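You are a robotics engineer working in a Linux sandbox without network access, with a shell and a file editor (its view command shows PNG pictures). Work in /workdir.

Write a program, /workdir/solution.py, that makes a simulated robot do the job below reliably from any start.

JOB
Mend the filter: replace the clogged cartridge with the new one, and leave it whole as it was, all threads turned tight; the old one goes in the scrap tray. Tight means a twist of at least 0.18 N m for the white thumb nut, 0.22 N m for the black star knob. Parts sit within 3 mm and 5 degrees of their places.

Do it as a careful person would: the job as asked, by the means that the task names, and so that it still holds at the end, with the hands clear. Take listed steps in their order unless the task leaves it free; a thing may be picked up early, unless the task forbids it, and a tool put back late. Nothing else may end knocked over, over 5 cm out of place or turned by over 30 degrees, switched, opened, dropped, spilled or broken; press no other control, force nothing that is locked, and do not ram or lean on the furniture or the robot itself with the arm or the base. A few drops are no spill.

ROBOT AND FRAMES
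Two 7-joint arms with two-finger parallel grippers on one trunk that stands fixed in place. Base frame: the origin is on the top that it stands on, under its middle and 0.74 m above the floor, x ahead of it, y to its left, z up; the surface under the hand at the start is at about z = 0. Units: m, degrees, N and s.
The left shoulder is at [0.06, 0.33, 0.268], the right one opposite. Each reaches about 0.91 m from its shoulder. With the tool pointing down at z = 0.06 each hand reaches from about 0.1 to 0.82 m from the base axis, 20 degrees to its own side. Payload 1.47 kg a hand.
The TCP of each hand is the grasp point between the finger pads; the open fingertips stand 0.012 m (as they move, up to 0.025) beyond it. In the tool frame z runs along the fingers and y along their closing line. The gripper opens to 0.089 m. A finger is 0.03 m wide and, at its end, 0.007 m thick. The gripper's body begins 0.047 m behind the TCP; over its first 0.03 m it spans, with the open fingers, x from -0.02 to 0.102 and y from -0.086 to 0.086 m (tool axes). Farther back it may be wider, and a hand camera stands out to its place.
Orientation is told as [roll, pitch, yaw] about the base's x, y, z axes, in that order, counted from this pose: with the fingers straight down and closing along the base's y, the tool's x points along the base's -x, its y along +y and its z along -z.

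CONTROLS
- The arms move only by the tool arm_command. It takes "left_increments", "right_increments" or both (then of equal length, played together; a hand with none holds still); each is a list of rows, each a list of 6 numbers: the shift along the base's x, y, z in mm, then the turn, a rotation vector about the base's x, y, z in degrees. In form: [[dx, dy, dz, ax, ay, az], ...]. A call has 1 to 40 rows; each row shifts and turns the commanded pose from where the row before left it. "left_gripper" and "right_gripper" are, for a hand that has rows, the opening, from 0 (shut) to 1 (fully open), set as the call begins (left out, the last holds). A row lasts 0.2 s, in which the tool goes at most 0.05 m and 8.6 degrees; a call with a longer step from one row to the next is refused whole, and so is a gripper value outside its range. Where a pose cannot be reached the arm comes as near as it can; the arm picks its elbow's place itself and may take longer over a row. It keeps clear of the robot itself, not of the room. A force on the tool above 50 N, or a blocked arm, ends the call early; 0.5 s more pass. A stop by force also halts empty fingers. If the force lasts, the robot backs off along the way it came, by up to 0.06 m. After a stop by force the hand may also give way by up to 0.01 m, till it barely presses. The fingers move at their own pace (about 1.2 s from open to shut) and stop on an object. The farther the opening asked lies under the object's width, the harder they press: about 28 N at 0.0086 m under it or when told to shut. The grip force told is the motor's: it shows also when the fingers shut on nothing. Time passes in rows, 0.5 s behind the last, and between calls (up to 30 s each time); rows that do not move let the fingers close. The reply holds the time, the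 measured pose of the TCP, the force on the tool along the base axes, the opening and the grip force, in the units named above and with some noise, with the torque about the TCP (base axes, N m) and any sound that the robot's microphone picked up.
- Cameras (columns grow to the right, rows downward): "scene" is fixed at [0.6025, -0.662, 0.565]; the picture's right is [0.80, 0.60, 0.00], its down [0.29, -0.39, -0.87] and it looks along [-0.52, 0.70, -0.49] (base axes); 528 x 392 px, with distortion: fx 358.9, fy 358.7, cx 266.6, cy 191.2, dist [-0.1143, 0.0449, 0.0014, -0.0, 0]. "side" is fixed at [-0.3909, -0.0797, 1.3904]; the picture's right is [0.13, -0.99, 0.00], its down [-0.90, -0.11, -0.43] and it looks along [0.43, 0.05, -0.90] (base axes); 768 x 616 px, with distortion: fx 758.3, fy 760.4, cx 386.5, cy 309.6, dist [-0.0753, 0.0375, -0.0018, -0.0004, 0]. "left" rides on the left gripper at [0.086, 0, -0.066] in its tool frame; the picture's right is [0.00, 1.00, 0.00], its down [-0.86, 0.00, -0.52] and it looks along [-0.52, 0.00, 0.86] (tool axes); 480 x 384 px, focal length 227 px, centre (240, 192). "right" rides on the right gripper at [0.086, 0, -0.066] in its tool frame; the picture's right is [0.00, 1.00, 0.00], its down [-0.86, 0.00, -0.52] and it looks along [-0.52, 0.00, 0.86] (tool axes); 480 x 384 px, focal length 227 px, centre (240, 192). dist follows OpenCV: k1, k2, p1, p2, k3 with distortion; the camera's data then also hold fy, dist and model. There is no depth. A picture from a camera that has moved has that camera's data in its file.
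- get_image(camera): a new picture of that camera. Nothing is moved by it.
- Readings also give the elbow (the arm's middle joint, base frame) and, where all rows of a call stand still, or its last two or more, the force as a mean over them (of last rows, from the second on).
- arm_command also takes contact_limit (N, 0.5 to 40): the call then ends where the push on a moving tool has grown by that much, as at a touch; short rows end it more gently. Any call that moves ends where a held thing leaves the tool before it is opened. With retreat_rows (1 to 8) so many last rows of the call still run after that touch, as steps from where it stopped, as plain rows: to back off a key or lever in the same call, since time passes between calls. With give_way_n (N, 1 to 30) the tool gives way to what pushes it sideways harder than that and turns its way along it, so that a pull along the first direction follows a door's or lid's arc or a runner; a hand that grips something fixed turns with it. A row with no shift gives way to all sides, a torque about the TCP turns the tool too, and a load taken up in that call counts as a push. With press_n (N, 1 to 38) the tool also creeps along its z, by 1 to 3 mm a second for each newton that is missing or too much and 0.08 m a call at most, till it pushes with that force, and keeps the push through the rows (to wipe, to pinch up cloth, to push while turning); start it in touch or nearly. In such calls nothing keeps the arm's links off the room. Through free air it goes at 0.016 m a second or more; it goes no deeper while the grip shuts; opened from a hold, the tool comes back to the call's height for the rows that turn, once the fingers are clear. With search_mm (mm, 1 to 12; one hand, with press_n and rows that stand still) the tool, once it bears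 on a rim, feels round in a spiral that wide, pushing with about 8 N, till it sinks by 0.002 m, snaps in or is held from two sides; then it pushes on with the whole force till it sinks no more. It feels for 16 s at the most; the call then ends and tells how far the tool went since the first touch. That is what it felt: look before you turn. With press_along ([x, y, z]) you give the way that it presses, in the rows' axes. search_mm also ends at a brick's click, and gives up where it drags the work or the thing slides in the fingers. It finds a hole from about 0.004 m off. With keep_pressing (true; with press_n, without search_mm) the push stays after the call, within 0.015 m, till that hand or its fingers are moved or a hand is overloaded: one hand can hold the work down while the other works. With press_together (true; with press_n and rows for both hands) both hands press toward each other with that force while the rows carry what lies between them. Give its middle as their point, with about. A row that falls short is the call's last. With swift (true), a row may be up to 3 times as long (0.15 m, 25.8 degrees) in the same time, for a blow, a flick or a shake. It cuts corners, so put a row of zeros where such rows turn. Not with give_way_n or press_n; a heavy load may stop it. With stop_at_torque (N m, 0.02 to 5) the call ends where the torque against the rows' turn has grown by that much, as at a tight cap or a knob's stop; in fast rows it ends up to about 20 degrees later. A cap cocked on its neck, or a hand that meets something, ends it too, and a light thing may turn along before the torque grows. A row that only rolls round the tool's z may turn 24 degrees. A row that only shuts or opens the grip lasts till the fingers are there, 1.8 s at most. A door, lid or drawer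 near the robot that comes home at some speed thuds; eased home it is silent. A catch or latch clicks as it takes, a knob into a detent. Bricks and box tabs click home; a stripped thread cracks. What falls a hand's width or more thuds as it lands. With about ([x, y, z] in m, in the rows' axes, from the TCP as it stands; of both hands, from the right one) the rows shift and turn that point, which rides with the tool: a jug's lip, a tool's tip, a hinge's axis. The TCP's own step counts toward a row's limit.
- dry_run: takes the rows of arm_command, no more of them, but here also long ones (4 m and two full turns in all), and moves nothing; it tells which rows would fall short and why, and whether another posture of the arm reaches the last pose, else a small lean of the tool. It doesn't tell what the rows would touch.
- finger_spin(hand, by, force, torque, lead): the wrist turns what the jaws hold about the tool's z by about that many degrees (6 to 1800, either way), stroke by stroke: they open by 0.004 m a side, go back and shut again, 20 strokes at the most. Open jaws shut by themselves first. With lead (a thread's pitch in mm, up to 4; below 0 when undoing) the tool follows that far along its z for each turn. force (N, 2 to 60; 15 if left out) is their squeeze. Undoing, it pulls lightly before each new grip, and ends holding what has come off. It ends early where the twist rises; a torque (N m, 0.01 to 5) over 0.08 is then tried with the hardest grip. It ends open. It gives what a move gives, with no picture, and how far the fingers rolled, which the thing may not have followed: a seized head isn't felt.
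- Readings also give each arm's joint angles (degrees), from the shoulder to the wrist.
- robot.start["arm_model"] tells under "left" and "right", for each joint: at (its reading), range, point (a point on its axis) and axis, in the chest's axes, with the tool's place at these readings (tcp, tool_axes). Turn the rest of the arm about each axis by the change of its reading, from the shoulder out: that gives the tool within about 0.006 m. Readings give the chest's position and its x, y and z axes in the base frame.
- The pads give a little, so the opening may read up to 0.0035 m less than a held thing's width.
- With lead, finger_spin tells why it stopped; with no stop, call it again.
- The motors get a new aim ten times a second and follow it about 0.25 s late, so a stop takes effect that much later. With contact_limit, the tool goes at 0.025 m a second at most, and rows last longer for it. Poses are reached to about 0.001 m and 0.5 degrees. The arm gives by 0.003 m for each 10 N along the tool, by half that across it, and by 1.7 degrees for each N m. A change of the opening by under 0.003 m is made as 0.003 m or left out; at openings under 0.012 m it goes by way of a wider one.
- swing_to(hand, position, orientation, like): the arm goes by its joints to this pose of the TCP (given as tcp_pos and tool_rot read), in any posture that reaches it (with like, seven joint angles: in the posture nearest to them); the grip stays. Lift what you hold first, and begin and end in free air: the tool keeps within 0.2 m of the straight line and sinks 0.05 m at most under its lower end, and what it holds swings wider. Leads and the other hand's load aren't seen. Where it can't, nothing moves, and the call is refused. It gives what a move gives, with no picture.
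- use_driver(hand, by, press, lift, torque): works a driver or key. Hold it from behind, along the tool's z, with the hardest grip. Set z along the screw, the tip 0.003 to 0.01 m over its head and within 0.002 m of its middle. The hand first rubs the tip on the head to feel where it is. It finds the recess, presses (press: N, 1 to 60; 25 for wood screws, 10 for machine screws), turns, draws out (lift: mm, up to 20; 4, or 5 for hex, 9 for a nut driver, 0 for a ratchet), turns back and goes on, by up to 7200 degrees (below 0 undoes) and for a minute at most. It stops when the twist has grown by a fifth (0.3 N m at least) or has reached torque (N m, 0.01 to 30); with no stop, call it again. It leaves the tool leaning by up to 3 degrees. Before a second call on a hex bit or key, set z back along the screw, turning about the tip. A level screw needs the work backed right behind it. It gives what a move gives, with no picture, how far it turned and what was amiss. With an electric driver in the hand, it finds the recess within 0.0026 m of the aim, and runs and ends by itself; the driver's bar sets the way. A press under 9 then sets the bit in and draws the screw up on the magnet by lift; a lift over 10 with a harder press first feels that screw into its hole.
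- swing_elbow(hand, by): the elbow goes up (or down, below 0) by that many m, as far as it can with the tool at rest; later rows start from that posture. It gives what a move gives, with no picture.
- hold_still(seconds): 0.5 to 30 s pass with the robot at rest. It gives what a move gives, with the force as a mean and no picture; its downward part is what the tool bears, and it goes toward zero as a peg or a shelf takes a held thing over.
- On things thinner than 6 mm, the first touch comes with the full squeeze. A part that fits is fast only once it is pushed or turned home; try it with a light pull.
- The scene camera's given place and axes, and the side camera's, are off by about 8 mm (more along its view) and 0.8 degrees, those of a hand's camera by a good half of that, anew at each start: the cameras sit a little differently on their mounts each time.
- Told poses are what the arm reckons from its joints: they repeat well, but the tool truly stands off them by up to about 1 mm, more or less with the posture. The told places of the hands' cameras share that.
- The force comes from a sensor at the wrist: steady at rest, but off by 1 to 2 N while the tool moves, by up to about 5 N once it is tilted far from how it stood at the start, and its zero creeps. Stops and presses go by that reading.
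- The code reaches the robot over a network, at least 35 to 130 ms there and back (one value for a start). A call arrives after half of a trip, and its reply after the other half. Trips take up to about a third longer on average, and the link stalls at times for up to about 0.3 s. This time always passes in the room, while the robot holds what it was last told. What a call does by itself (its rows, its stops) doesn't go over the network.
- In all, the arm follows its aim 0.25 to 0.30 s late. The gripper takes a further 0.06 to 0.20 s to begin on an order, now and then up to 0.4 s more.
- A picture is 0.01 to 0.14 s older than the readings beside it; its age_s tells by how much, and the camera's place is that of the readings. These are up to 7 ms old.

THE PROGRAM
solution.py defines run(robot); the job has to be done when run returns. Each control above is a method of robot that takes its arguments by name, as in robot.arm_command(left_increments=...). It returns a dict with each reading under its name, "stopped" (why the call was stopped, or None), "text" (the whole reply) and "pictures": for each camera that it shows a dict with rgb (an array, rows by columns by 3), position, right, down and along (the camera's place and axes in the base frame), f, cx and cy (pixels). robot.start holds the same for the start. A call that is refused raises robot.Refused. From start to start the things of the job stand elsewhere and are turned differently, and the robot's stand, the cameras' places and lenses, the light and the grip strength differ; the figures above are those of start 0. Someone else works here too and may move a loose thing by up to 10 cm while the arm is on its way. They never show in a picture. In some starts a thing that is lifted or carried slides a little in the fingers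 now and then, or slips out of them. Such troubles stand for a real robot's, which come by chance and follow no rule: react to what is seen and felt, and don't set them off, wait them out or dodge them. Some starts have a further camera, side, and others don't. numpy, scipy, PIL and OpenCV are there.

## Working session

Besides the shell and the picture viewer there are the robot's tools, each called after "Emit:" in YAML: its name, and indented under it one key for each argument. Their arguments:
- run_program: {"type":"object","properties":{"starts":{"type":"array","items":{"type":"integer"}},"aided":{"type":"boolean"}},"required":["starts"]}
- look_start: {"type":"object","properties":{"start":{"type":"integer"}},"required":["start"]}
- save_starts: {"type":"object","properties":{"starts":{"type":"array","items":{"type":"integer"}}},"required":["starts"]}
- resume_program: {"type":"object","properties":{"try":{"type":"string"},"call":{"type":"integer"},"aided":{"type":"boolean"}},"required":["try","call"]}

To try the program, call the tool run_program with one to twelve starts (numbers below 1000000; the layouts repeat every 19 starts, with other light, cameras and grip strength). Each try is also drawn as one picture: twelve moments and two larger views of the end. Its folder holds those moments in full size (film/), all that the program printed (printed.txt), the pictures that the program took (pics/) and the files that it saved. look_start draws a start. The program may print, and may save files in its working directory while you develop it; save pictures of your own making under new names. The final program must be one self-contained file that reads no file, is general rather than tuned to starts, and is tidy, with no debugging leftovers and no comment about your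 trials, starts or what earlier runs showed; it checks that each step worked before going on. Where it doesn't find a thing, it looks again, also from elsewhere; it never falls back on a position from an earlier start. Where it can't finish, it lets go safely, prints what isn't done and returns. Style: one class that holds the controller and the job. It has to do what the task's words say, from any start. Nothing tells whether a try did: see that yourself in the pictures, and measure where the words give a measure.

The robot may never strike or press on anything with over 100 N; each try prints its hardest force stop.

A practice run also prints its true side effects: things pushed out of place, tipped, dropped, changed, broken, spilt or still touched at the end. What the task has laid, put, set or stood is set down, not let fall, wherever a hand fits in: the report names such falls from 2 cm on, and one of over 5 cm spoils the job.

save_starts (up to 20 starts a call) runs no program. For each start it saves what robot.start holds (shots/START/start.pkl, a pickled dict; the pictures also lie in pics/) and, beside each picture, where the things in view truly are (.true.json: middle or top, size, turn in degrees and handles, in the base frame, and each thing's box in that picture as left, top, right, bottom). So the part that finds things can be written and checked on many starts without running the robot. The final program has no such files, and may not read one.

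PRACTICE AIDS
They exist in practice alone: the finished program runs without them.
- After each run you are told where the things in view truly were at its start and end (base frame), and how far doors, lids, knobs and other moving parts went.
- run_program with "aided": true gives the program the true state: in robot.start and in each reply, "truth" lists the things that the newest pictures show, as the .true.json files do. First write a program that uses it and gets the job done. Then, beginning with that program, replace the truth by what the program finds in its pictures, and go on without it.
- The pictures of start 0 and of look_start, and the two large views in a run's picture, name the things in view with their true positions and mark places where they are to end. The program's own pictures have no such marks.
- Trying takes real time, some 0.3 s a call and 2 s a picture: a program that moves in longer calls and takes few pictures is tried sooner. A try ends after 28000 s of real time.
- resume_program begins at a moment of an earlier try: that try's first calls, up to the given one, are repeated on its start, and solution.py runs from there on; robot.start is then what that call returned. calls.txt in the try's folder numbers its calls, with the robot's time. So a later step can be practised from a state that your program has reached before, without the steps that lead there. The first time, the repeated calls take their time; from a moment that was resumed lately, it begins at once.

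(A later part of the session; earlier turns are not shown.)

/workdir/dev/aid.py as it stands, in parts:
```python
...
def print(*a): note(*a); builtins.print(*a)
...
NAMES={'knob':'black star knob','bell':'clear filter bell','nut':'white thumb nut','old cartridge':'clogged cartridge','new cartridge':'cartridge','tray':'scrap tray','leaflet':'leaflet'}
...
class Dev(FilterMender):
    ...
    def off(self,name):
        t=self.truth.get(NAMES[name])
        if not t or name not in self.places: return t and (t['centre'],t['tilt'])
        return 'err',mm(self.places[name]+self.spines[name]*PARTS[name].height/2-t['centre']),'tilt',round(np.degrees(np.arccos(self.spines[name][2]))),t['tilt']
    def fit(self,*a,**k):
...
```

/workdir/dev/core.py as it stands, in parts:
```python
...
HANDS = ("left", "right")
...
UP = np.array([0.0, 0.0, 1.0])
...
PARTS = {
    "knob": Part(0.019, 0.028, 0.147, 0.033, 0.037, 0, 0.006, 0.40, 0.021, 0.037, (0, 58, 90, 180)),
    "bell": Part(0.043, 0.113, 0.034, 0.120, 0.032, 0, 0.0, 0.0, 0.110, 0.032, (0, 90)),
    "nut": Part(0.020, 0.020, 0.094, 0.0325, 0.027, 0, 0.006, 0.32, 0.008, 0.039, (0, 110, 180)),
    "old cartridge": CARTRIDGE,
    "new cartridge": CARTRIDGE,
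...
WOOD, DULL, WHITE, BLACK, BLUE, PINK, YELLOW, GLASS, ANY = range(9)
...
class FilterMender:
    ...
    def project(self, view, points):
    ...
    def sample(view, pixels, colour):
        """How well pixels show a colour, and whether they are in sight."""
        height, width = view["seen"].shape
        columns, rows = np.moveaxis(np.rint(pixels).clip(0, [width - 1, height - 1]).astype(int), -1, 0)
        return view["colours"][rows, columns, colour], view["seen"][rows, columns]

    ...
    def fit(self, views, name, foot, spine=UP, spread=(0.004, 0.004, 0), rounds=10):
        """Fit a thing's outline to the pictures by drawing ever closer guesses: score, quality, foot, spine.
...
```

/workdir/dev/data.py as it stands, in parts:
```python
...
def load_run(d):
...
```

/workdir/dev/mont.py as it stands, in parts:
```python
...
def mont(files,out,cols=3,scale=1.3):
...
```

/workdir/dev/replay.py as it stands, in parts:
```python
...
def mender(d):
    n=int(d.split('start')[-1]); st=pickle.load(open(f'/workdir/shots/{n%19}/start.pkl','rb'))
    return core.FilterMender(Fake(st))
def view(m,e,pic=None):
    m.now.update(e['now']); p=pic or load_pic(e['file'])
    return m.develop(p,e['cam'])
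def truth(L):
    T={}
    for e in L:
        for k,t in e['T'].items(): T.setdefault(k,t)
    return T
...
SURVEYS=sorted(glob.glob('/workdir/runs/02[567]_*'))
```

```bash
cd /workdir && sed -i 's/np.arccos(self.spines\[name\]\[2\])/np.arccos(min(1,self.spines[name][2]))/' dev/aid.py && for s in 3 26; do echo == $s; grep -v "sight\|spots\|in hand\|joints\|leaflet (" runs/029_start$s/notes.txt | cut -c1-230 | head -75; done
```

```text
== 3
0.0 survey left None ()
34.5 get_bearings right None ()
57.3 take_off right None ('knob',)
    251.5 spin it has come off its th 0.1942
    261.1 elbow [ 90.9 -28.3 -25.8 142.2 -13.5  64.  -27.2]
261.1 set_down right knob (array([0.3703, 0.0944, 0.    ]),)
    273.9 locate knob [0.49] err [-0.1 -0.4  0. ] tilt 0 0
273.9 take_off right None ('bell',)
293.9 set_down right bell (array([0.4953, 0.0194, 0.    ]),)
    293.9 SLID before bell [-0.3 -0.   3.4] 0
    300.1 SLID after bell [0.1 0.2 3.1] 0
    306.1 locate bell [0.38] err [ 0.5 -0.1 -0.5] tilt 0 0
306.1 take_off right None ('nut',)
    506.6 spin it has come off its th 0.1376
    518.6 elbow [ 68.1 -25.   -5.7 142.2  -2.6  62.7 -27.7]
518.6 set_down right nut (array([ 0.3202, -0.1806,  0.    ]),)
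    531.8 locate nut [0.38] err [-0.3 -1.  -0. ] tilt 0 0
531.8 take_off right None ('old cartridge',)
555.4 scrap right old cartridge ()
562.3 set_down right old cartridge (array([0.2442, 0.3002, 0.004 ]),)
    572.0 locate old cartridge [0.58] err [ 1.   0.1 -0. ] tilt 0 0
572.0 pick_up right None ('new cartridge',)
    583.0 locate new cartridge [0.39] err [-0.4 -0.5  0. ] tilt 0 0
    588.1 locate new cartridge [0.35, 0.37] err [-0.7 -0.6  0. ] tilt 0 0
596.8 mount right new cartridge ()
    615.7 locate new cartridge [0.51] err [0.  0.2 1.2] tilt 0 0
615.7 pick_up right None ('nut',)
    620.8 locate nut [0.38] err [-0.6 -1.4 -0. ] tilt 0 0
    623.6 locate nut [0.38, 0.39] err [-0.5 -1.3 -0. ] tilt 0 0
631.8 mount right nut ()
    796.9 spin the twist at the wrist 0.126
    806.3 elbow [ 39.7 -27.3  19.4 140.2  10.   66.2  11.2]
806.3 pick_up right None ('bell',)
    811.6 locate bell [0.37] err [ 0.6 -0.4 -0.5] tilt 0 0
    815.8 locate bell [0.38, 0.38] err [ 0.6 -0.4 -0.5] tilt 0 0
824.1 mount right bell ()
    826.0 CALL FAILED arm_command the bell slipped out of the fingers [0.4476 0.0248 0.2303] None
TROUBLE mount the bell slipped out of the fingers
826.0 back_off right None ()
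828.0 search right None ('bell',)
    831.5 MOVED black star knob [0.371, 0.094, 0.014] [0.296, 0.099, 0.017] 58 tcp [0.4336 0.0777 0.2464]
    847.1 examine bell [ 0.2776 -0.0207  0.103 ] [117.14   0.3 ] [ 0.1786 -0.0802  0.0376] [0.69 0.73 0.  ] tilt 90 [[0.411, 0.564, 0.043], 90]
    847.1 FOUND bell [ 0.1786 -0.0802  0.0376] [0.686  0.7276 0.    ] err [-193.7 -603.    -5.4] tilt 90 90
858.6 get_bearings left None ()
870.5 pick_up left None ('bell',)
TROUBLE pick_up the bell cannot be reached
870.5 back_off left None ()
870.5 pick_up left None ('bell',)
    880.8 locate bell [0.26] [0.411, 0.564, 0.043] 90
TROUBLE pick_up the bell is not where it should be
880.8 back_off left None ()
880.8 search left None ('bell',)
    891.6 examine rod bell [41.49  0.21] [ 0.2224 -0.0326 -0.0171] [0.411, 0.564, 0.043] 90
    940.3 examine bell [ 0.39   -0.2939  0.043 ] [34.02  0.19] [ 0.3774 -0.4018  0.0415] [0.24 0.97 0.  ] tilt 90 [[0.411, 0.564, 0.043], 90]
    963.8 examine bell [ 0.1878 -0.0543  0.103 ] [129.35   0.33] [0.2423 0.0301 0.0255] [-0.42 -0.91  0.  ] tilt 90 [[0.411, 0.564, 0.043], 90]
    963.8 FOUND bell [0.2423 0.0301 0.0255] [-0.4192 -0.9079  0.    ] err [-192.4 -585.2  -17.5] tilt 90 90
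963.8 pick_up left None ('bell',)
    975.2 locate bell [0.28] [0.411, 0.564, 0.043] 90
TROUBLE pick_up the bell is not where it should be
975.2 back_off left None ()
975.2 search left None ('bell',)
    982.1 examine rod bell [56.34  0.25] [ 0.229  -0.0625 -0.0577] [0.411, 0.564, 0.043] 90
    1021.6 examine bell [ 0.3959 -0.2874  0.043 ] [36.12  0.19] [ 0.388  -0.4024  0.0371] [0.16 0.99 0.  ] tilt 90 [[0.411, 0.564, 0.043], 90]
    1042.9 examine bell [0.2603 0.0045 0.043 ] [118.01   0.28] [ 0.1665 -0.0674  0.0333] [0.71 0.7  0.  ] tilt 90 [[0.411, 0.564, 0.043], 90]
    1059.4 examine bell [ 0.271  -0.0217  0.103 ] [120.11   0.3 ] [ 0.1608 -0.0517  0.0435] [0.95 0.32 0.  ] tilt 90 [[0.411, 0.564, 0.043], 90]
    1059.4 FOUND bell [ 0.1608 -0.0517  0.0435] [0.9464 0.3231 0.    ] err [-196.7 -597.5    0.5] tilt 90 90
1059.4 pick_up left None ('bell',)
    1072.0 locate bell [0.21] [0.411, 0.564, 0.043] 90
TROUBLE pick_up the bell is not where it should be
1072.0 back_off left None ()
1072.0 search left None ('bell',)
    1078.8 examine rod bell [34.08  0.2 ] [ 0.2213 -0.0365 -0.0071] [0.411, 0.564, 0.043] 90
    1102.3 examine bell [ 0.189  -0.0795  0.103 ] [122.93   0.32] [0.2322 0.0323 0.025 ] [-0.28 -0.96  0.  ] tilt 90 [[0.411, 0.564, 0.043], 90]
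    1102.3 FOUND bell [0.2322 0.0323 0.025 ] [-0.277  -0.9609  0.    ] err [-194.4 -586.   -18. ] tilt 90 90
1102.3 pick_up left None ('bell',)
== 26
0.0 survey left None ()
34.5 get_bearings right None ()
54.9 take_off right None ('knob',)
    247.8 spin it has come off its th 0.1923
    257.5 elbow [ 95.3 -28.8 -29.6 141.9 -15.6  64.5 -26.5]
257.5 set_down right knob (array([0.3453, 0.1208, 0.    ]),)
    270.2 locate knob [0.49] err [1.  1.1 0. ] tilt 0 0
270.2 take_off right None ('bell',)
290.7 set_down right bell (array([0.1452, 0.1206, 0.    ]),)
    296.0 CALL FAILED arm_command the bell slipped out of the fingers [0.1596 0.1028 0.2692] thud
TROUBLE set_down the bell slipped out of the fingers
296.0 back_off right None ()
297.9 search right None ('bell',)
    312.1 examine bell [0.1514 0.177  0.043 ] [169.72   0.34] [0.2388 0.1123 0.0432] [-0.81  0.59  0.  ] tilt 90 [[0.194, 0.145, 0.043], 90]
    312.1 FOUND bell [0.2388 0.1123 0.0432] [-0.8073  0.5902  0.    ] err [-0.8  0.7  0.2] tilt 90 90
312.1 pick_up right None ('bell',)
    325.2 locate bell [0.28] [0.194, 0.145, 0.043] 90
TROUBLE pick_up the bell is not where it should be
325.2 back_off right None ()
325.2 search right None ('bell',)
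    348.1 examine bell [0.258  0.0082 0.043 ] [167.72   0.34] [ 0.1867 -0.0833  0.0322] [0.5  0.86 0.  ] tilt 90 [[0.194, 0.145, 0.043], 90]
    348.1 FOUND bell [ 0.1867 -0.0833  0.0322] [0.5049 0.8632 0.    ] err [  21.2 -179.6  -10.8] tilt 90 90
348.1 pick_up right None ('bell',)
    361.0 locate bell [0.27] [0.194, 0.145, 0.043] 90
TROUBLE pick_up the bell is not where it should be
361.0 back_off right None ()
361.0 search right None ('bell',)
    368.9 examine rod bell [48.13  0.22] [ 0.2197 -0.0236 -0.0093] [0.194, 0.145, 0.043] 90
    398.0 examine bell [0.1587 0.1725 0.043 ] [154.88   0.32] [0.2393 0.1134 0.0425] [-0.81  0.59  0.  ] tilt 90 [[0.194, 0.145, 0.043], 90]
    398.0 FOUND bell [0.2393 0.1134 0.0425] [-0.8092  0.5876  0.    ] err [-0.4  1.6 -0.5] tilt 90 90
398.0 pick_up right None ('bell',)
    410.5 locate bell [0.28] [0.194, 0.145, 0.043] 90
TROUBLE pick_up the bell is not where it should be
410.5 back_off right None ()
410.5 search right None ('bell',)
    428.4 examine bell [0.1515 0.1741 0.043 ] [166.42   0.33] [0.2385 0.1123 0.043 ] [-0.81  0.59  0.  ] tilt 90 [[0.194, 0.145, 0.043], 90]
    428.4 FOUND bell [0.2385 0.1123 0.043 ] [-0.8069  0.5907  0.    ] err [-1.1  0.6 -0. ] tilt 90 90
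428.4 pick_up right None ('bell',)
    441.1 locate bell [0.28] [0.194, 0.145, 0.043] 90
TROUBLE pick_up the bell is not where it should be
441.1 back_off right None ()
441.1 search right None ('bell',)
    464.1 examine bell [0.2584 0.0081 0.043 ] [172.1    0.34] [ 0.1856 -0.0829  0.039 ] [0.5  0.87 0.  ] tilt 90 [[0.194, 0.145, 0.043], 90]
    464.1 FOUND bell [ 0.1856 -0.0829  0.039 ] [0.498  0.8672 0.    ] err [  19.7 -178.9   -4. ] tilt 90 90
464.1 pick_up right None ('bell',)
    477.3 locate bell [0.26] [0.194, 0.145, 0.043] 90
TROUBLE pick_up the bell is not where it should be
477.3 back_off right None ()
477.3 search right None ('bell',)
    485.4 examine rod bell [26.85  0.18] [ 0.22   -0.0287  0.0319] [0.194, 0.145, 0.043] 90
    514.7 examine bell [0.2447 0.0016 0.043 ] [149.16   0.31] [ 0.189  -0.0862  0.0306] [0.42 0.91 0.  ] tilt 90 [[0.194, 0.145, 0.043], 90]
    514.7 FOUND bell [ 0.189  -0.0862  0.0306] [0.4165 0.9091 0.    ] err [  18.5 -179.9  -12.4] tilt 90 90
514.7 pick_up right None ('bell',)
    526.8 locate bell [0.27] [0.194, 0.145, 0.043] 90
TROUBLE pick_up the bell is not where it should be
526.8 back_off right None ()
526.8 search right None ('bell',)
    534.7 examine rod bell [25.33  0.18] [ 0.2199 -0.0291  0.0312] [0.194, 0.145, 0.043] 90
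    566.0 examine bell [0.1515 0.1759 0.043 ] [167.98   0.34] [0.2387 0.1122 0.043 ] [-0.81  0.59  0.  ] tilt 90 [[0.194, 0.145, 0.043], 90]
    566.0 FOUND bell [0.2387 0.1122 0.043 ] [-0.8079  0.5893  0.    ] err [-1.   0.5 -0. ] tilt 90 90
566.0 pick_up right None ('bell',)
    577.6 locate bell [0.27] [0.194, 0.145, 0.043] 90
TROUBLE pick_up the bell is not where it should be
577.6 back_off right None ()
577.6 search right None ('bell',)
    600.1 examine bell [0.258 0.008 0.043] [171.93   0.34] [ 0.185  -0.0823  0.0337] [0.51 0.86 0.  ] tilt 90 [[0.194, 0.145, 0.043], 90]
    600.1 FOUND bell [ 0.185  -0.0823  0.0337] [0.5122 0.8589 0.    ] err [  20.  -178.7   -9.3] tilt 90 90
600.1 pick_up right None ('bell',)
    611.7 locate bell [0.27] [0.194, 0.145, 0.043] 90
TROUBLE pick_up the bell is not where it should be
611.7 back_off right None ()
611.7 search right None ('bell',)
    619.6 examine rod bell [64.75  0.26] [ 0.2351  0.0021 -0.0753] [0.194, 0.145, 0.043] 90
    649.6 examine bell [0.2448 0.0009 0.043 ] [149.06   0.31] [ 0.1888 -0.0861  0.0279] [0.38 0.92 0.  ] tilt 90 [[0.194, 0.145, 0.043], 90]
    649.6 FOUND bell [ 0.1888 -0.0861  0.0279] [0.3818 0.9242 0.    ] err [  16.4 -178.9  -15.1] tilt 90 90
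```

View /workdir/runs/029_start26/film.png

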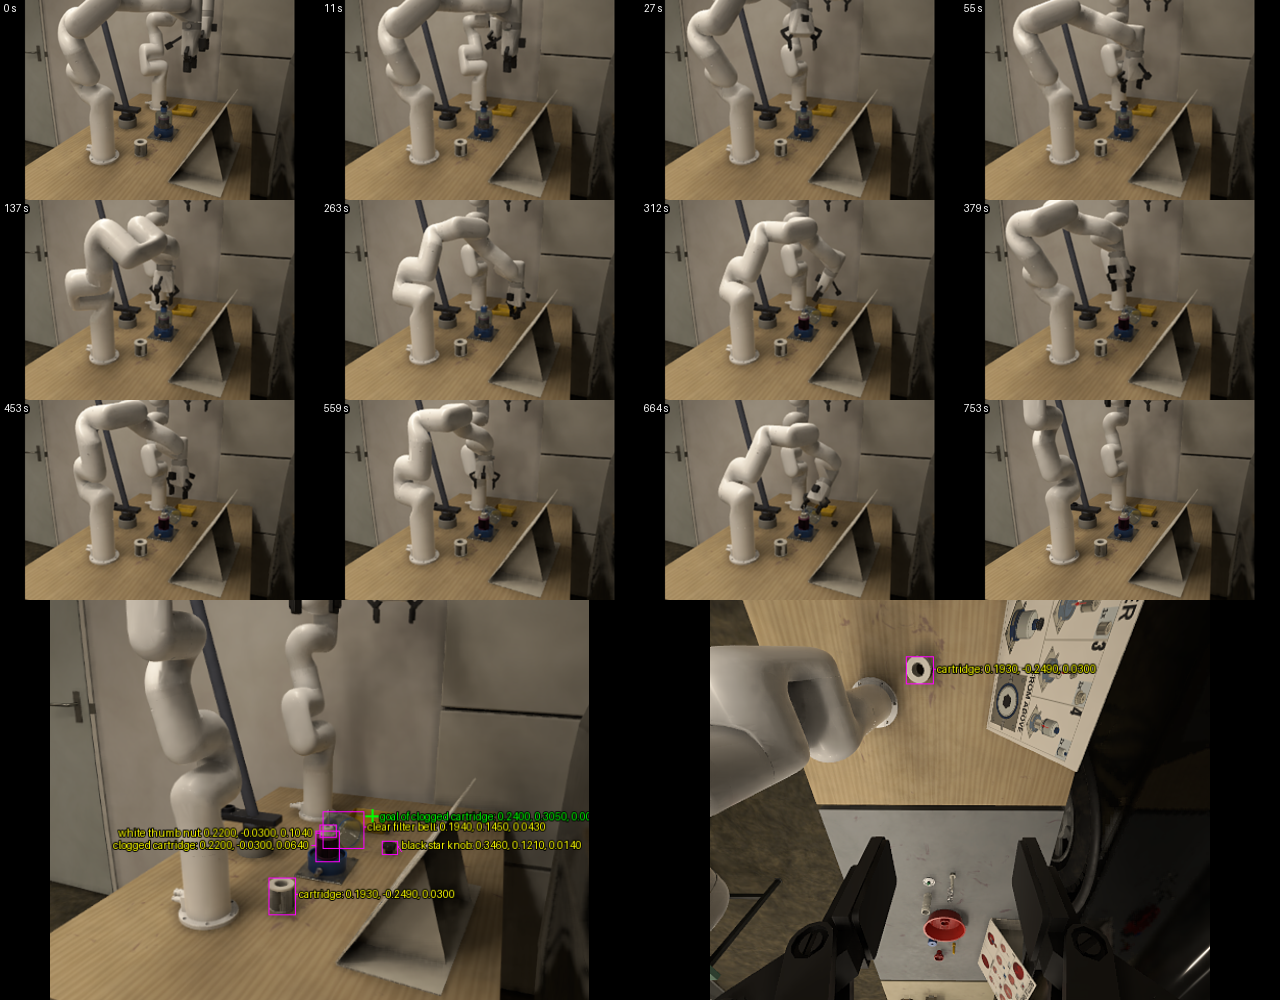

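```bash
cd /workdir && grep -H "SLID\|CALL FAILED\|MOVED\|SEARCHED\|HEARD" runs/02[89]_*/notes.txt | cut -c1-200; echo; grep -H "in hand" runs/029_start{3,9}/notes.txt | cut -c1-120 | head -60
```

```text
runs/028_start0/notes.txt:    298.7 CALL FAILED arm_command the bell slipped out of the fingers stopped in row 16 (left hand): the held thing left the tool; the commanded pose is now the measured one 
runs/028_start0/notes.txt:    607.8 SLID before new cartridge [ 2.2  0.4 -1. ] 0
runs/028_start0/notes.txt:    613.7 SLID after new cartridge [ 2.1  0.2 -1.4] 1
runs/028_start0/notes.txt:    613.7 SLID mount new cartridge [ 2.1  0.2 -1.4] 1
runs/028_start0/notes.txt:    641.5 CALL FAILED arm_command the nut slipped out of the fingers stopped in row 5 (left hand): the held thing left the tool; the commanded pose is now the measured one [0
runs/028_start1/notes.txt:    603.5 SLID mount new cartridge [ 2.6  0.3 -0.5] 0
runs/028_start12/notes.txt:    254.2 SLID before knob [-0.6 -0.4  3.1] 0
runs/028_start12/notes.txt:    266.0 SLID after knob [-0.1  0.5  3.1] 0
runs/028_start12/notes.txt:    506.5 SLID before nut [ 0.  -0.5  2.6] 1
runs/028_start12/notes.txt:    599.5 SLID after new cartridge [ 2.5  0.2 -0.2] 0
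runs/028_start12/notes.txt:    599.5 SLID mount new cartridge [ 2.5  0.2 -0.2] 0
runs/028_start12/notes.txt:    895.7 SLID before knob [4.9 1.2 1.3] 0
runs/028_start12/notes.txt:    906.5 SLID after knob [ 4.5  0.  -1.8] 39
runs/028_start12/notes.txt:    1008.8 SLID before knob [ 5.1 -0.1  2. ] 0
runs/028_start12/notes.txt:    1023.3 SLID after knob [ 5.8 -0.4 -0.4] 27
runs/028_start3/notes.txt:    289.4 CALL FAILED arm_command the bell slipped out of the fingers stopped in row 2 (left hand): the held thing left the tool; the commanded pose is now the measured one [
runs/028_start3/notes.txt:    322.8 SLID before bell [-0.   0.3  6.6] 0
runs/028_start3/notes.txt:    329.4 SLID after bell [-0.9  0.2  6.2] 0
runs/028_start3/notes.txt:    548.0 SLID after nut [-1.3  0.6 -2.6] 0
runs/028_start4/notes.txt:    260.2 SLID before knob [-0.6  0.9  4.1] 0
runs/028_start4/notes.txt:    276.7 SLID after knob [1.5 0.2 3.1] 0
runs/028_start4/notes.txt:    523.3 SLID before nut [-0.9  0.4  3.5] 1
runs/028_start4/notes.txt:    548.7 SLID after nut [ 0.2 -0.2  3.1] 1
runs/028_start4/notes.txt:    612.7 SLID before new cartridge [ 3.5 -0.3  0.7] 0
runs/028_start4/notes.txt:    618.1 SLID after new cartridge [ 3.7 -0.6  0.3] 1
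runs/028_start4/notes.txt:    618.1 SLID mount new cartridge [ 3.7 -0.6  0.3] 1
runs/028_start4/notes.txt:    643.3 SEARCHED new cartridge None [ 0.1737 -0.0666  0.0868]
runs/028_start4/notes.txt:    661.6 SEARCHED new cartridge None [ 0.1752 -0.0658  0.0843]
runs/028_start4/notes.txt:    691.1 SLID after nut [ 2.7 -0.8  0.2] 1
runs/028_start4/notes.txt:    691.1 SLID mount nut [ 2.7 -0.8 -0.8] 1
runs/028_start4/notes.txt:    703.1 SEARCHED nut stopped in row 3 (right hand): it sank and bears again, or is held from two sides; the commanded pose is now the measured one [ 0.1764 -0.0651  0.1312]
runs/028_start4/notes.txt:    977.2 SLID before knob [ 6.2 -0.5  2.1] 0
runs/028_start4/notes.txt:    991.7 SLID after knob [ 5.1  0.9 -1.5] 42
runs/028_start4/notes.txt:    1065.0 SLID before knob [-1.  -1.   3.4] 59
runs/028_start4/notes.txt:    1078.1 SLID after knob [ 1.5 -0.1  2.8] 3
runs/028_start4/notes.txt:    1156.0 SLID before knob [ 6.6 -0.8  1.4] 0
runs/028_start4/notes.txt:    1166.6 SLID after knob [ 5.4 -0.2 -2.1] 40
runs/028_start4/notes.txt:    1270.6 SLID before knob [2.6 0.2 0.7] 0
runs/028_start4/notes.txt:    1287.3 SLID after knob [ 3.   1.  -1.3] 36
runs/029_start21/notes.txt:    635.6 MOVED white thumb nut [0.395, 0.195, 0.01] [0.442, 0.24, 0.01] 0 tcp [0.3947 0.1932 0.0729]
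runs/029_start26/notes.txt:    296.0 CALL FAILED arm_command the bell slipped out of the fingers [0.1596 0.1028 0.2692] thud
runs/029_start3/notes.txt:    293.9 SLID before bell [-0.3 -0.   3.4] 0
runs/029_start3/notes.txt:    300.1 SLID after bell [0.1 0.2 3.1] 0
runs/029_start3/notes.txt:    826.0 CALL FAILED arm_command the bell slipped out of the fingers [0.4476 0.0248 0.2303] None
runs/029_start3/notes.txt:    831.5 MOVED black star knob [0.371, 0.094, 0.014] [0.296, 0.099, 0.017] 58 tcp [0.4336 0.0777 0.2464]
runs/029_start4/notes.txt:    262.4 SLID before knob [0.9 0.1 3.3] 1
runs/029_start4/notes.txt:    268.7 SLID after knob [ 0.2 -0.1  3.6] 0

runs/029_start3/notes.txt:    261.1 in hand before knob [-0.4  0.1  2.9] 0
runs/029_start3/notes.txt:    268.0 in hand after knob [ 0.1 -0.2  2.2] 0
runs/029_start3/notes.txt:    518.6 in hand before nut [ 0.7 -0.2  1.1] 0
runs/029_start3/notes.txt:    525.9 in hand after nut [ 1.2 -0.3  0.9] 0
runs/029_start3/notes.txt:    555.4 in hand before old cartridge [-0.  -0.2 -0.1] 0
runs/029_start3/notes.txt:    562.3 in hand after old cartridge [ 0.2  0.1 -0.5] 0
runs/029_start3/notes.txt:    562.3 in hand before old cartridge [ 0.2  0.1 -0.5] 0
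runs/029_start3/notes.txt:    566.2 in hand after old cartridge [ 0.  -0.3 -0.1] 0
runs/029_start3/notes.txt:    596.8 in hand before new cartridge [ 0.3 -0.   0.1] 0
runs/029_start3/notes.txt:    604.3 in hand after new cartridge [ 0.7 -0.5  0.1] 0
runs/029_start3/notes.txt:    604.3 in hand mount new cartridge [ 0.7 -0.5  0.1] 0
runs/029_start3/notes.txt:    631.8 in hand before nut [ 0.1  0.7 -0.2] 0
runs/029_start3/notes.txt:    637.9 in hand after nut [-0.2  0.2 -0.8] 0
runs/029_start3/notes.txt:    637.9 in hand mount nut [-0.2  0.2 -0.8] 0
runs/029_start3/notes.txt:    824.1 in hand before bell [-0.1 -0.4  0. ] 0
runs/029_start9/notes.txt:    274.1 in hand before knob [-0.   0.   0.6] 0
runs/029_start9/notes.txt:    284.5 in hand after knob [-1.   0.2  1.3] 0
runs/029_start9/notes.txt:    310.5 in hand before bell [-0.   0.5 -0.8] 0
runs/029_start9/notes.txt:    323.4 in hand after bell [ 0.   0.6 -1.1] 0
runs/029_start9/notes.txt:    552.9 in hand before nut [-0.7  0.4  0.5] 1
runs/029_start9/notes.txt:    566.6 in hand after nut [-0.4  0.4 -0.4] 1
runs/029_start9/notes.txt:    598.1 in hand before old cartridge [-0.5 -0.4  0.8] 0
runs/029_start9/notes.txt:    604.8 in hand after old cartridge [ 0.1 -0.3  0.7] 0
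runs/029_start9/notes.txt:    604.8 in hand before old cartridge [ 0.1 -0.3  0.7] 0
runs/029_start9/notes.txt:    608.6 in hand after old cartridge [-0.3 -0.1  0.7] 0
runs/029_start9/notes.txt:    634.5 in hand before new cartridge [-0.2  0.2  1.2] 0
runs/029_start9/notes.txt:    645.5 in hand after new cartridge [0.8 0.6 1.3] 0
runs/029_start9/notes.txt:    645.5 in hand mount new cartridge [0.8 0.6 1.3] 0
runs/029_start9/notes.txt:    673.8 in hand before nut [-0.4  0.1  0. ] 0
runs/029_start9/notes.txt:    680.3 in hand after nut [-0.2 -0.2  0.7] 0
runs/029_start9/notes.txt:    680.3 in hand mount nut [-0.5  0.7  0.7] 0
runs/029_start9/notes.txt:    873.4 in hand before bell [ 0.1  0.4 -1.1] 0
runs/029_start9/notes.txt:    879.5 in hand after bell [ 0.1  1.  -0.6] 0
runs/029_start9/notes.txt:    879.5 in hand mount bell [ 0.1  1.  -0.6] 0
runs/029_start9/notes.txt:    907.0 in hand before knob [0.5 0.3 1.1] 0
runs/029_start9/notes.txt:    912.4 in hand after knob [0.6 0.8 0.7] 1
runs/029_start9/notes.txt:    912.4 in hand mount knob [0.6 0.8 0.7] 1
```

```bash
cd /workdir && cat dev/replay.py dev/data.py dev/t_exam.py dev/mont.py; ls runs/029_start26/pics | head -80 | tr '\n' ' '
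```

```text
import sys,pickle,importlib,time; sys.path.insert(0,'/workdir/dev')
from data import *
import core
from core import *
class Fake:
    Refused=KeyError
    def __init__(s,start): s.start=start
def mender(d):
    n=int(d.split('start')[-1]); st=pickle.load(open(f'/workdir/shots/{n%19}/start.pkl','rb'))
    return core.FilterMender(Fake(st))
def view(m,e,pic=None):
    m.now.update(e['now']); p=pic or load_pic(e['file'])
    return m.develop(p,e['cam'])
def truth(L):
    T={}
    for e in L:
        for k,t in e['T'].items(): T.setdefault(k,t)
    return T
def draw(m,v,name,foot,spine=UP,im=None,col=(0,255,0)):
    im=v['rgb'][...,::-1].copy() if im is None else im
    a=np.cross(spine,[1,0,0.01]); a/=np.linalg.norm(a); b=np.cross(spine,a); t=np.linspace(0,2*np.pi,40)[:,None]
    for lo,hi,r,c in SHAPES[name]:
        for z in (lo,hi):
            for p in m.project(v,foot+spine*z+r*(np.cos(t)*a+np.sin(t)*b)): cv2.circle(im,(int(round(p[0])),int(round(p[1]))),0,col,-1)
    return im
SURVEYS=sorted(glob.glob('/workdir/runs/02[567]_*'))
import json,glob,os,cv2,numpy as np
np.set_printoptions(precision=4,suppress=True,linewidth=200)
NAMES={'knob':'black star knob','bell':'clear filter bell','nut':'white thumb nut','old cartridge':'clogged cartridge','new cartridge':'cartridge','tray':'scrap tray','leaflet':'leaflet'}
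def load_pic(f):
    j=json.load(open(f[:-4]+'.json')); j['rgb']=cv2.imread(f)[...,::-1].copy(); j['file']=f
    return j
def load_run(d):
    L=[json.loads(l) for l in open(d+'/log.jsonl')]
    files=sorted(f for f in glob.glob(d+'/pics/*.png') if not os.path.basename(f).startswith('000'))
    out=[];i=0
    for e in L:
        while not files[i].endswith('_%s.png'%e['cam']): i+=1
        e['file']=files[i]; i+=1
        e['T']={t['name']:t for t in e['truth'] or []}
        out.append(e)
    return out
def proj(pic,P):
    d=np.asarray(P,float)-pic['position']; z=d@pic['along']; x=d@pic['right']/z; y=d@pic['down']/z
    if 'dist' in pic:
        k1,k2=pic['dist'][:2]; r2=x*x+y*y; s=1+k1*r2+k2*r2*r2; x,y=x*s,y*s
    return np.stack([pic['f']*x+pic['cx'],pic.get('fy',pic['f'])*y+pic['cy']],-1),z
def shots(s):
    import pickle
    st=pickle.load(open(f'shots/{s}/start.pkl','rb')); T={}
    for f in glob.glob(f'shots/{s}/pics/*.true.json'):
        for t in json.load(open(f))['things']: T[t['name']]=t
    return st,T
from replay import *
import re
def cases(runs):
    for d in runs:
        L=load_run(d); m=mender(d)
        for l in open(d+'/notes.txt'):
            g=re.match(r'\s+([\d.]+) examine (knob|nut|bell|old cartridge|new cartridge) \[(.*?)\]',l)
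            if not g: continue
            t=float(g[1]); name=g[2]; spot=np.array(g[3].split(),float)
            es=[e for e in L if e['now']['time']<=t+.01 and e['cam'] in HANDS][-NV:]
            m.mount_error={h:np.array(x) for h,x in es[-1]['mount'].items()}
            T=[e['T'][NAMES[name]] for e in L if e['now']['time']<=t+.01 and NAMES[name] in e['T']][-1]
            yield m,[view(m,e) for e in es],name,spot,T,d[-11:]+' '+g[1]
NV=2
if __name__=='__main__':
  for m,views,name,spot,T,tag in cases(sorted(glob.glob('/workdir/runs/'+sys.argv[1]))):
    part=PARTS[name]; spot = m.spots(views, name, spot, 0.04)[0][0]; out=[]
    for tilt in np.radians(part.tilts):
        fits=[]
        for bearing in np.radians(np.arange(0, 360, 30 if 0 < tilt < np.pi else 360)):
            spine = np.array([np.sin(tilt) * np.cos(bearing), np.sin(tilt) * np.sin(bearing), np.cos(tilt)])
            foot = np.r_[(spot - spine * min(part.handle, part.height - 0.01))[:2], m.resting_height(name, spine)]
            fits.append(m.fit(views, name, foot, spine, (0.006, 0.006, 0), 5))
        b=max(fits,key=lambda f:f[0]); b=m.fit(views,name,b[2],b[3],(.003,.003,0.0),10)
        out.append((round(np.degrees(tilt)),round(b[0]),round(float(b[1]),2)))
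    print(tag,name,'true',T['tilt'],round(np.linalg.norm((spot-T['centre'])[:2])*1000),out)
import sys,cv2,numpy as np,glob,os
def mont(files,out,cols=3,scale=1.3):
    ims=[]
    for f in files:
        im=cv2.imread(f) if isinstance(f,str) else f
        im=cv2.resize(im,(int(480*scale),int(384*scale)),interpolation=cv2.INTER_CUBIC)
        if isinstance(f,str): cv2.putText(im,'/'.join(f.split('/')[-3::2]),(5,18),0,0.55,(0,255,255),1)
        ims.append(im)
    while len(ims)%cols: ims.append(np.zeros_like(ims[0]))
    cv2.imwrite(out,np.vstack([np.hstack(ims[i:i+cols]) for i in range(0,len(ims),cols)]))
if __name__=='__main__':
    mont(sys.argv[4:],sys.argv[1],int(sys.argv[2]),float(sys.argv[3]))
000_left.json 000_left.png 000_right.json 000_right.png 000_scene.json 000_scene.png 000_side.json 000_side.png 001_scene.json 001_scene.png 002_side.json 002_side.png 003_left.json 003_left.png 004_right.json 004_right.png 009_left.json 009_left.png 015_left.json 015_left.png 021_right.json 021_right.png 027_right.json 027_right.png 031_right.json 031_right.png 034_right.json 034_right.png 038_right.json 038_right.png 042_right.json 042_right.png 060_right.json 060_right.png 064_right.json 064_right.png 068_right.json 068_right.png 072_right.json 072_right.png 081_right.json 081_right.png 087_right.json 087_right.png 089_right.json 089_right.png 092_right.json 092_right.png 096_right.json 096_right.png 099_right.json 099_right.png 104_right.json 104_right.png 109_right.json 109_right.png 111_right.json 111_right.png 114_right.json 114_right.png 118_right.json 118_right.png 122_right.json 122_right.png 128_right.json 128_right.png 133_right.json 133_right.png 135_right.json 135_right.png 139_right.json 139_right.png 142_right.json 142_right.png 145_right.json 145_right.png 147_right.json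 147_right.png 151_right.json 151_right.png 
```

View /workdir/runs/029_start3/film.png

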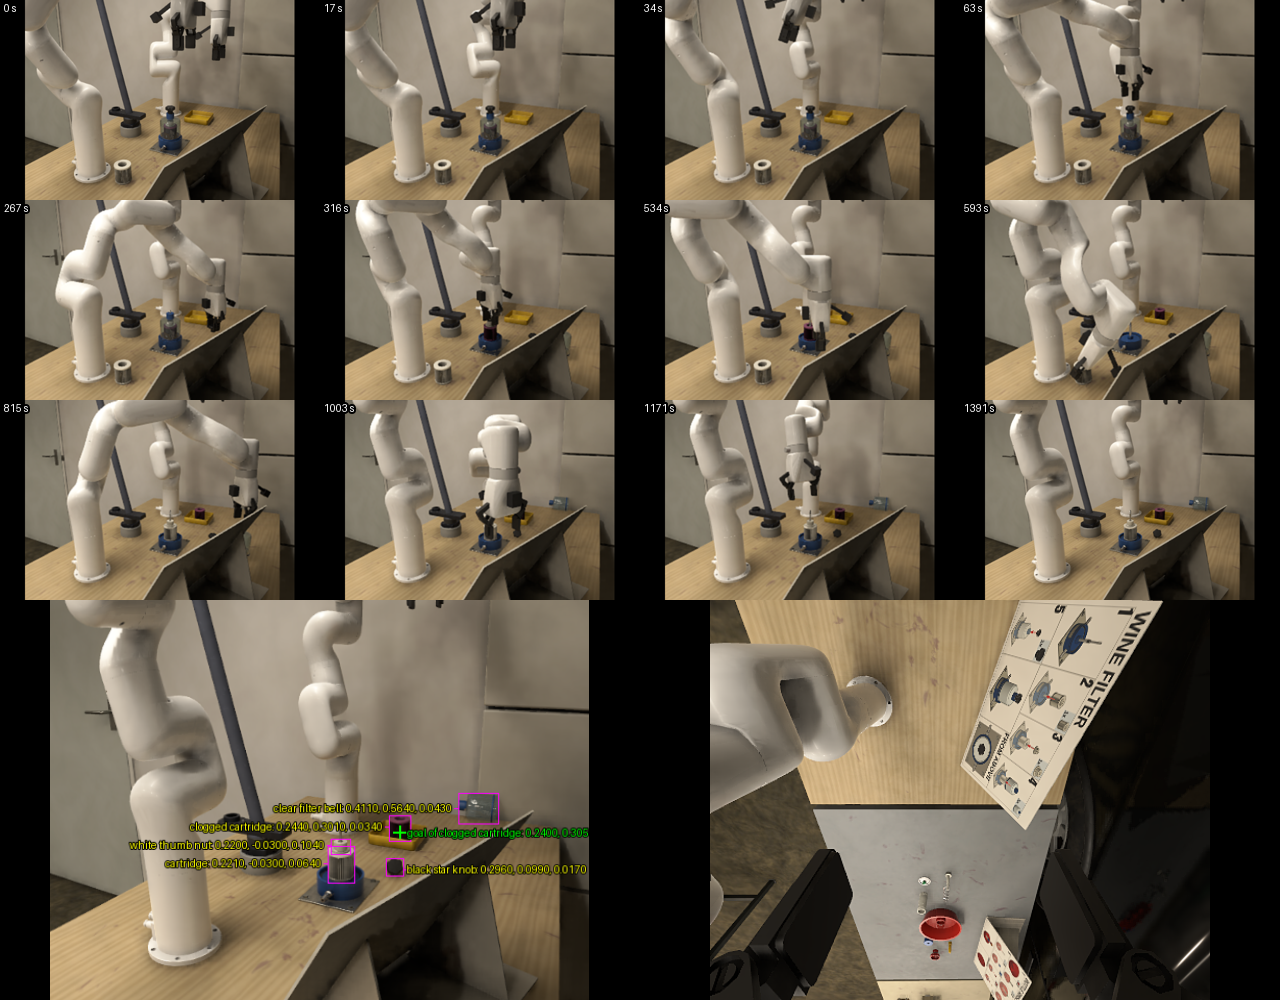

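```bash
cd /workdir/dev && cat > t_lie.py <<'EOF'
from replay import *
from mont import mont
d='/workdir/runs/029_start26'; L=load_run(d); m=mender(d)
es=[e for e in L if 297<e['now']['time']<349]
ims=[]
for e in es[:9]:
    m.mount_error={h:np.array(x) for h,x in e['mount'].items()}
    v=view(m,e); foot=np.array([0.2388,0.1123,0.0432]); sp=np.array([-0.8073,0.5902,0])
    im=v['rgb'][...,::-1].copy(); 
    q=m.fit([v],'bell',foot,sp,(.002,.002,0))
    cv2.putText(im,f"{e['now']['time']} {q[1]:.2f}",(5,18),0,.6,(0,255,255)); ims.append(im)
mont(ims,'/workdir/v/a.png',3,1.0)
EOF
python3 t_lie.py
```

```text
(no output)
```

View /workdir/v/a.png

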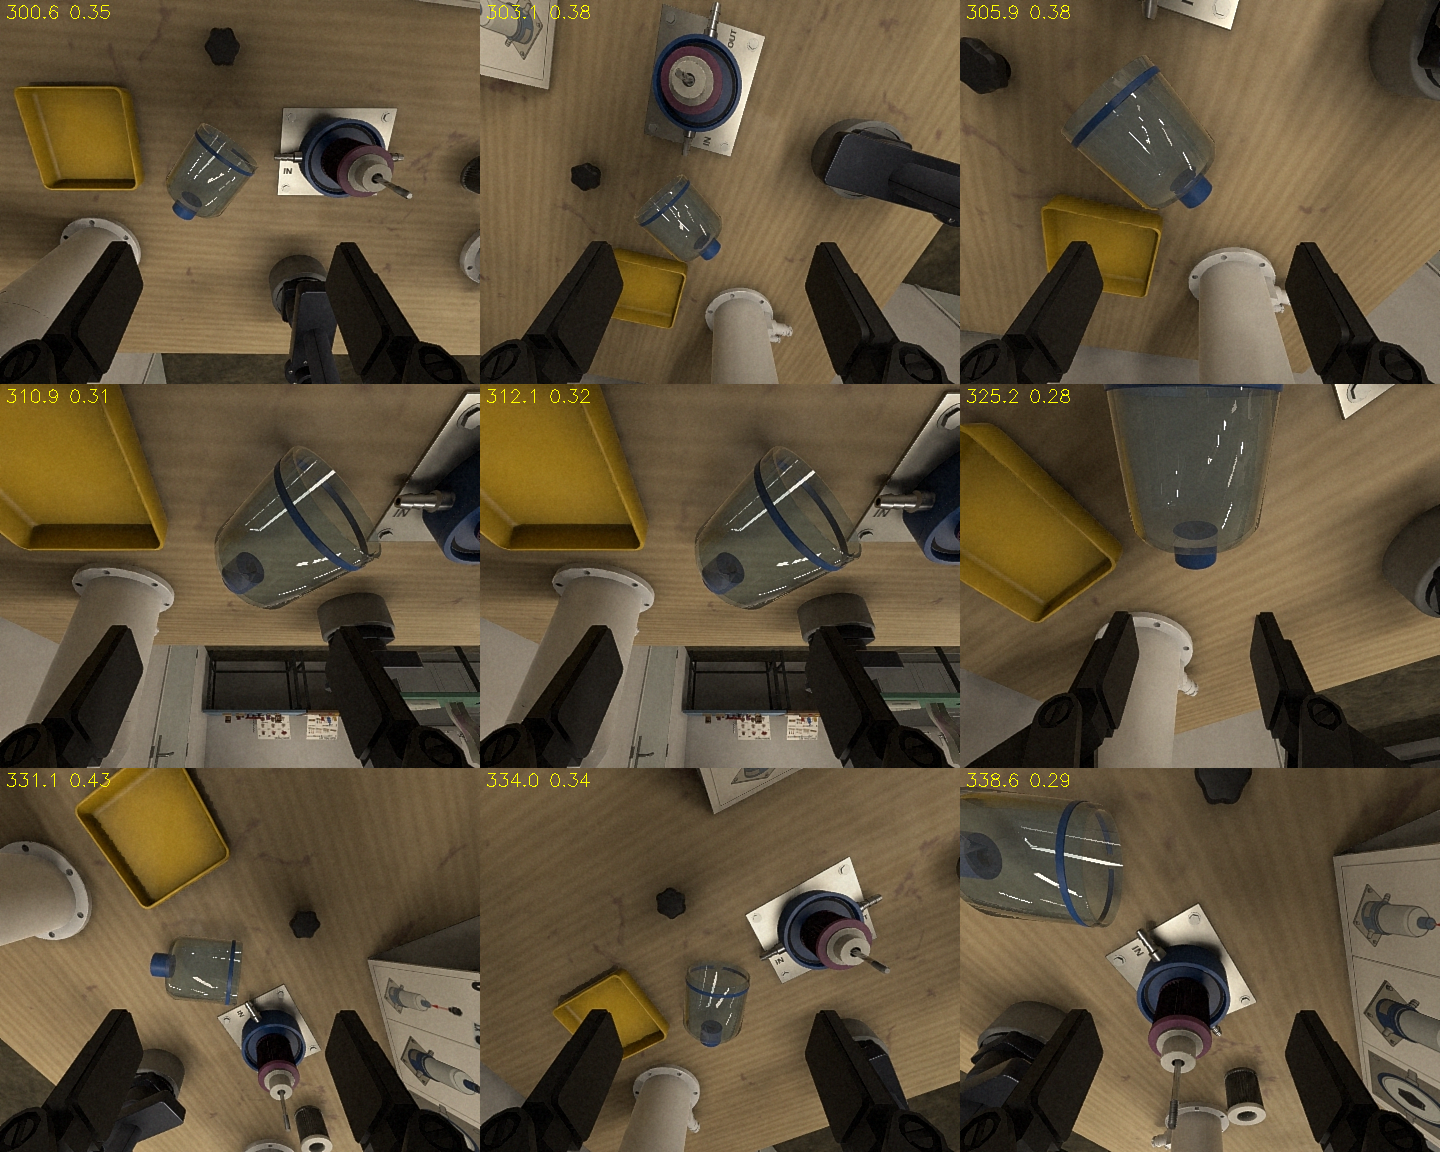

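```bash
cd /workdir/dev && cat > t_q.py <<'EOF'
from replay import *
from multiprocessing import Pool
def one(d):
    L=load_run(d); m=mender(d); rng=np.random.default_rng(0); out=[]; n=0
    T0=truth(L); rod=np.array(T0['black star knob']['centre'][:2])
    for e in L:
        if e['cam'] not in HANDS or e['held'] or not any(e['mount'][e['cam']]): continue
        m.mount_error={h:np.array(x) for h,x in e['mount'].items()}; v=None
        for name,p in PARTS.items():
            t=e['T'].get(NAMES[name])
            if not t or t['tilt']>3: continue
            c=np.array(t['centre']); foot=c-UP*p.height/2
            tcp=np.array(e['now'][e['cam']+'_tcp_pos'])
            if np.linalg.norm((tcp-c)[:2])>.03 or tcp[2]-c[2]>.2: continue
            onrod=np.linalg.norm(c[:2]-rod)<.01
            v=v or view(m,e)
            q=m.fit([v],name,foot,UP,(.003,.003,0)); f=[]
            for k in range(3):
                a=rng.uniform(0,7); s=foot+rng.uniform(.025,.06)*np.array([np.cos(a),np.sin(a),0])
                r=m.fit([v],name,s,UP,(.006,.006,0))
                if np.linalg.norm(r[2]-s)<.018 and np.linalg.norm(r[2]-foot)>.005: f.append(r[1])
            out.append((name,onrod,q[1],f,d[-11:],e['now']['time']))
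    return out
if __name__=='__main__':
    R=sum(Pool(2).map(one,sorted(glob.glob('/workdir/runs/02[89]_*'))),[])
    for name in PARTS:
        for onrod in (0,1):
            r=[x for x in R if x[0]==name and x[1]==onrod]
            if r:
                f=sum((x[3] for x in r),[]) or [0]
                print(name,onrod,len(r),'true',np.percentile([x[2] for x in r],[0,10,50,100]).round(2),'false',np.percentile(f,[50,90,100]).round(2))
EOF
OMP_NUM_THREADS=1 python3 t_q.py; grep -h "CALL FAILED" -A6 ../runs/028_start{0,3}/notes.txt | cut -c1-330 | grep -v sight
```

```text
knob 0 52 true [0.41 0.47 0.52 0.57] false [0.03 0.04 0.04]
knob 1 14 true [0.54 0.55 0.6  0.64] false [0.25 0.25 0.26]
bell 0 22 true [0.37 0.38 0.43 0.47] false [0.09 0.09 0.09]
bell 1 32 true [0.25 0.27 0.4  0.47] false [0.2  0.21 0.22]
nut 0 31 true [0.38 0.4  0.44 0.48] false [0.04 0.04 0.04]
nut 1 56 true [0.2  0.23 0.28 0.54] false [0.24 0.29 0.34]
old cartridge 0 10 true [0.58 0.58 0.62 0.64] false [0.22 0.24 0.24]
old cartridge 1 53 true [0.1  0.12 0.17 0.64] false [0.14 0.15 0.32]
new cartridge 0 20 true [0.32 0.36 0.39 0.46] false [0.14 0.16 0.17]
new cartridge 1 22 true [0.29 0.3  0.48 0.57] false [0.23 0.25 0.28]
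    298.7 CALL FAILED arm_command the bell slipped out of the fingers stopped in row 16 (left hand): the held thing left the tool; the commanded pose is now the measured one [0.3957 0.1693 0.256 ] thud
TROUBLE set_down the bell slipped out of the fingers
298.7 back_off left None ()
300.5 search left None ('bell',)
    308.0 spots bell [([382.0, 143.0, 103.0], 0.98), ([258.0, 6.0, 43.0], 0.67)] [0.383, 0.14, 0.057]
    314.5 examine bell [0.3816 0.1428 0.103 ] [218.06   0.46] [0.3832 0.1397 0.0001] [-0.0055  0.005   1.    ] {'name': 'clear filter bell', 'centre': [0.383, 0.14, 0.057], 'size': [0.086, 0.086, 0.113], 'yaw': -46.0, 'tilt': 0, 'foot_top_z': [0.0, 0.113]}
    314.5 FOUND bell [0.3826 0.1403 0.    ] [0. 0. 1.] err [-0.4  0.3 -0.5] tilt 0 0
--
    641.5 CALL FAILED arm_command the nut slipped out of the fingers stopped in row 5 (left hand): the held thing left the tool; the commanded pose is now the measured one [0.223  0.1153 0.1343] thud
TROUBLE mount the nut slipped out of the fingers
641.5 back_off left None ()
643.2 search left None ('nut',)
    649.5 spots nut [([222.0, 118.0, 12.0], 0.83), ([171.0, 36.0, 12.0], 0.75)] [0.22, 0.118, 0.01]
    659.1 examine nut [0.2215 0.1175 0.012 ] [197.43   0.47] [0.2202 0.1179 0.0006] [-0.0186 -0.001   0.9998] {'name': 'white thumb nut', 'centre': [0.22, 0.118, 0.01], 'size': [0.04, 0.04, 0.02], 'yaw': 115.0, 'tilt': 0, 'foot_top_z': [0.0, 0.02]}
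    659.1 FOUND nut [0.22   0.1179 0.    ] [0. 0. 1.] err [ 0.  -0.1  0. ] tilt 0 0
--
    289.4 CALL FAILED arm_command the bell slipped out of the fingers stopped in row 2 (left hand): the held thing left the tool; the commanded pose is now the measured one [ 0.2197 -0.0306  0.1905] None
TROUBLE take_off the bell slipped out of the fingers
289.4 back_off left None ()
292.8 search left None ('bell',)
    297.7 examine rod bell [231.29   0.47] [ 0.2206 -0.03    0.0347] [0.22, -0.03, 0.091] 0
    297.7 FOUND bell [ 0.2201 -0.0304  0.0347] [0. 0. 1.] err [ 0.1 -0.4  0.2] tilt 0 0
297.7 take_off left None ('bell',)
```

```bash
cd /workdir/dev && cat > t_top.py <<'EOF'
from replay import *
ims=[]
for d in SURVEYS[:19]+['/workdir/runs/029_start3']:
    L=load_run(d); m=mender(d)
    xs=np.arange(0.9,-0.45,-0.005); ys=np.arange(0.9,-0.9,-0.005)
    P=np.stack([*np.meshgrid(xs,ys,indexing='ij'),np.zeros((len(xs),len(ys)))],-1)
    st=[]
    for e in L:
        if e['now']['time']>36 or e['cam']=='side': continue
        v=view(m,e); px=m.project(v,P); im=cv2.remap(v['rgb'],px,None,cv2.INTER_LINEAR).astype(float)
        im[m.sample(v,px,ANY)[1]==0]=np.nan; st.append(im)
    import warnings; warnings.simplefilter('ignore')
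    im=np.nan_to_num(np.nanmedian(st,0)).astype(np.uint8)[...,::-1].copy()
    for y in (0.607,-0.6): im[:,int((0.9-y)/.005)]=(0,255,0)
    for x in (0.62,-0.2): im[int((0.9-x)/.005)]=(0,255,0)
    cv2.putText(im,d.split('start')[-1],(5,18),0,.6,(0,255,255)); ims.append(im)
cv2.imwrite('/workdir/v/a.png',np.vstack([np.hstack(ims[i:i+4]) for i in range(0,20,4)]))
EOF
python3 t_top.py
```

```text
(no output)
```

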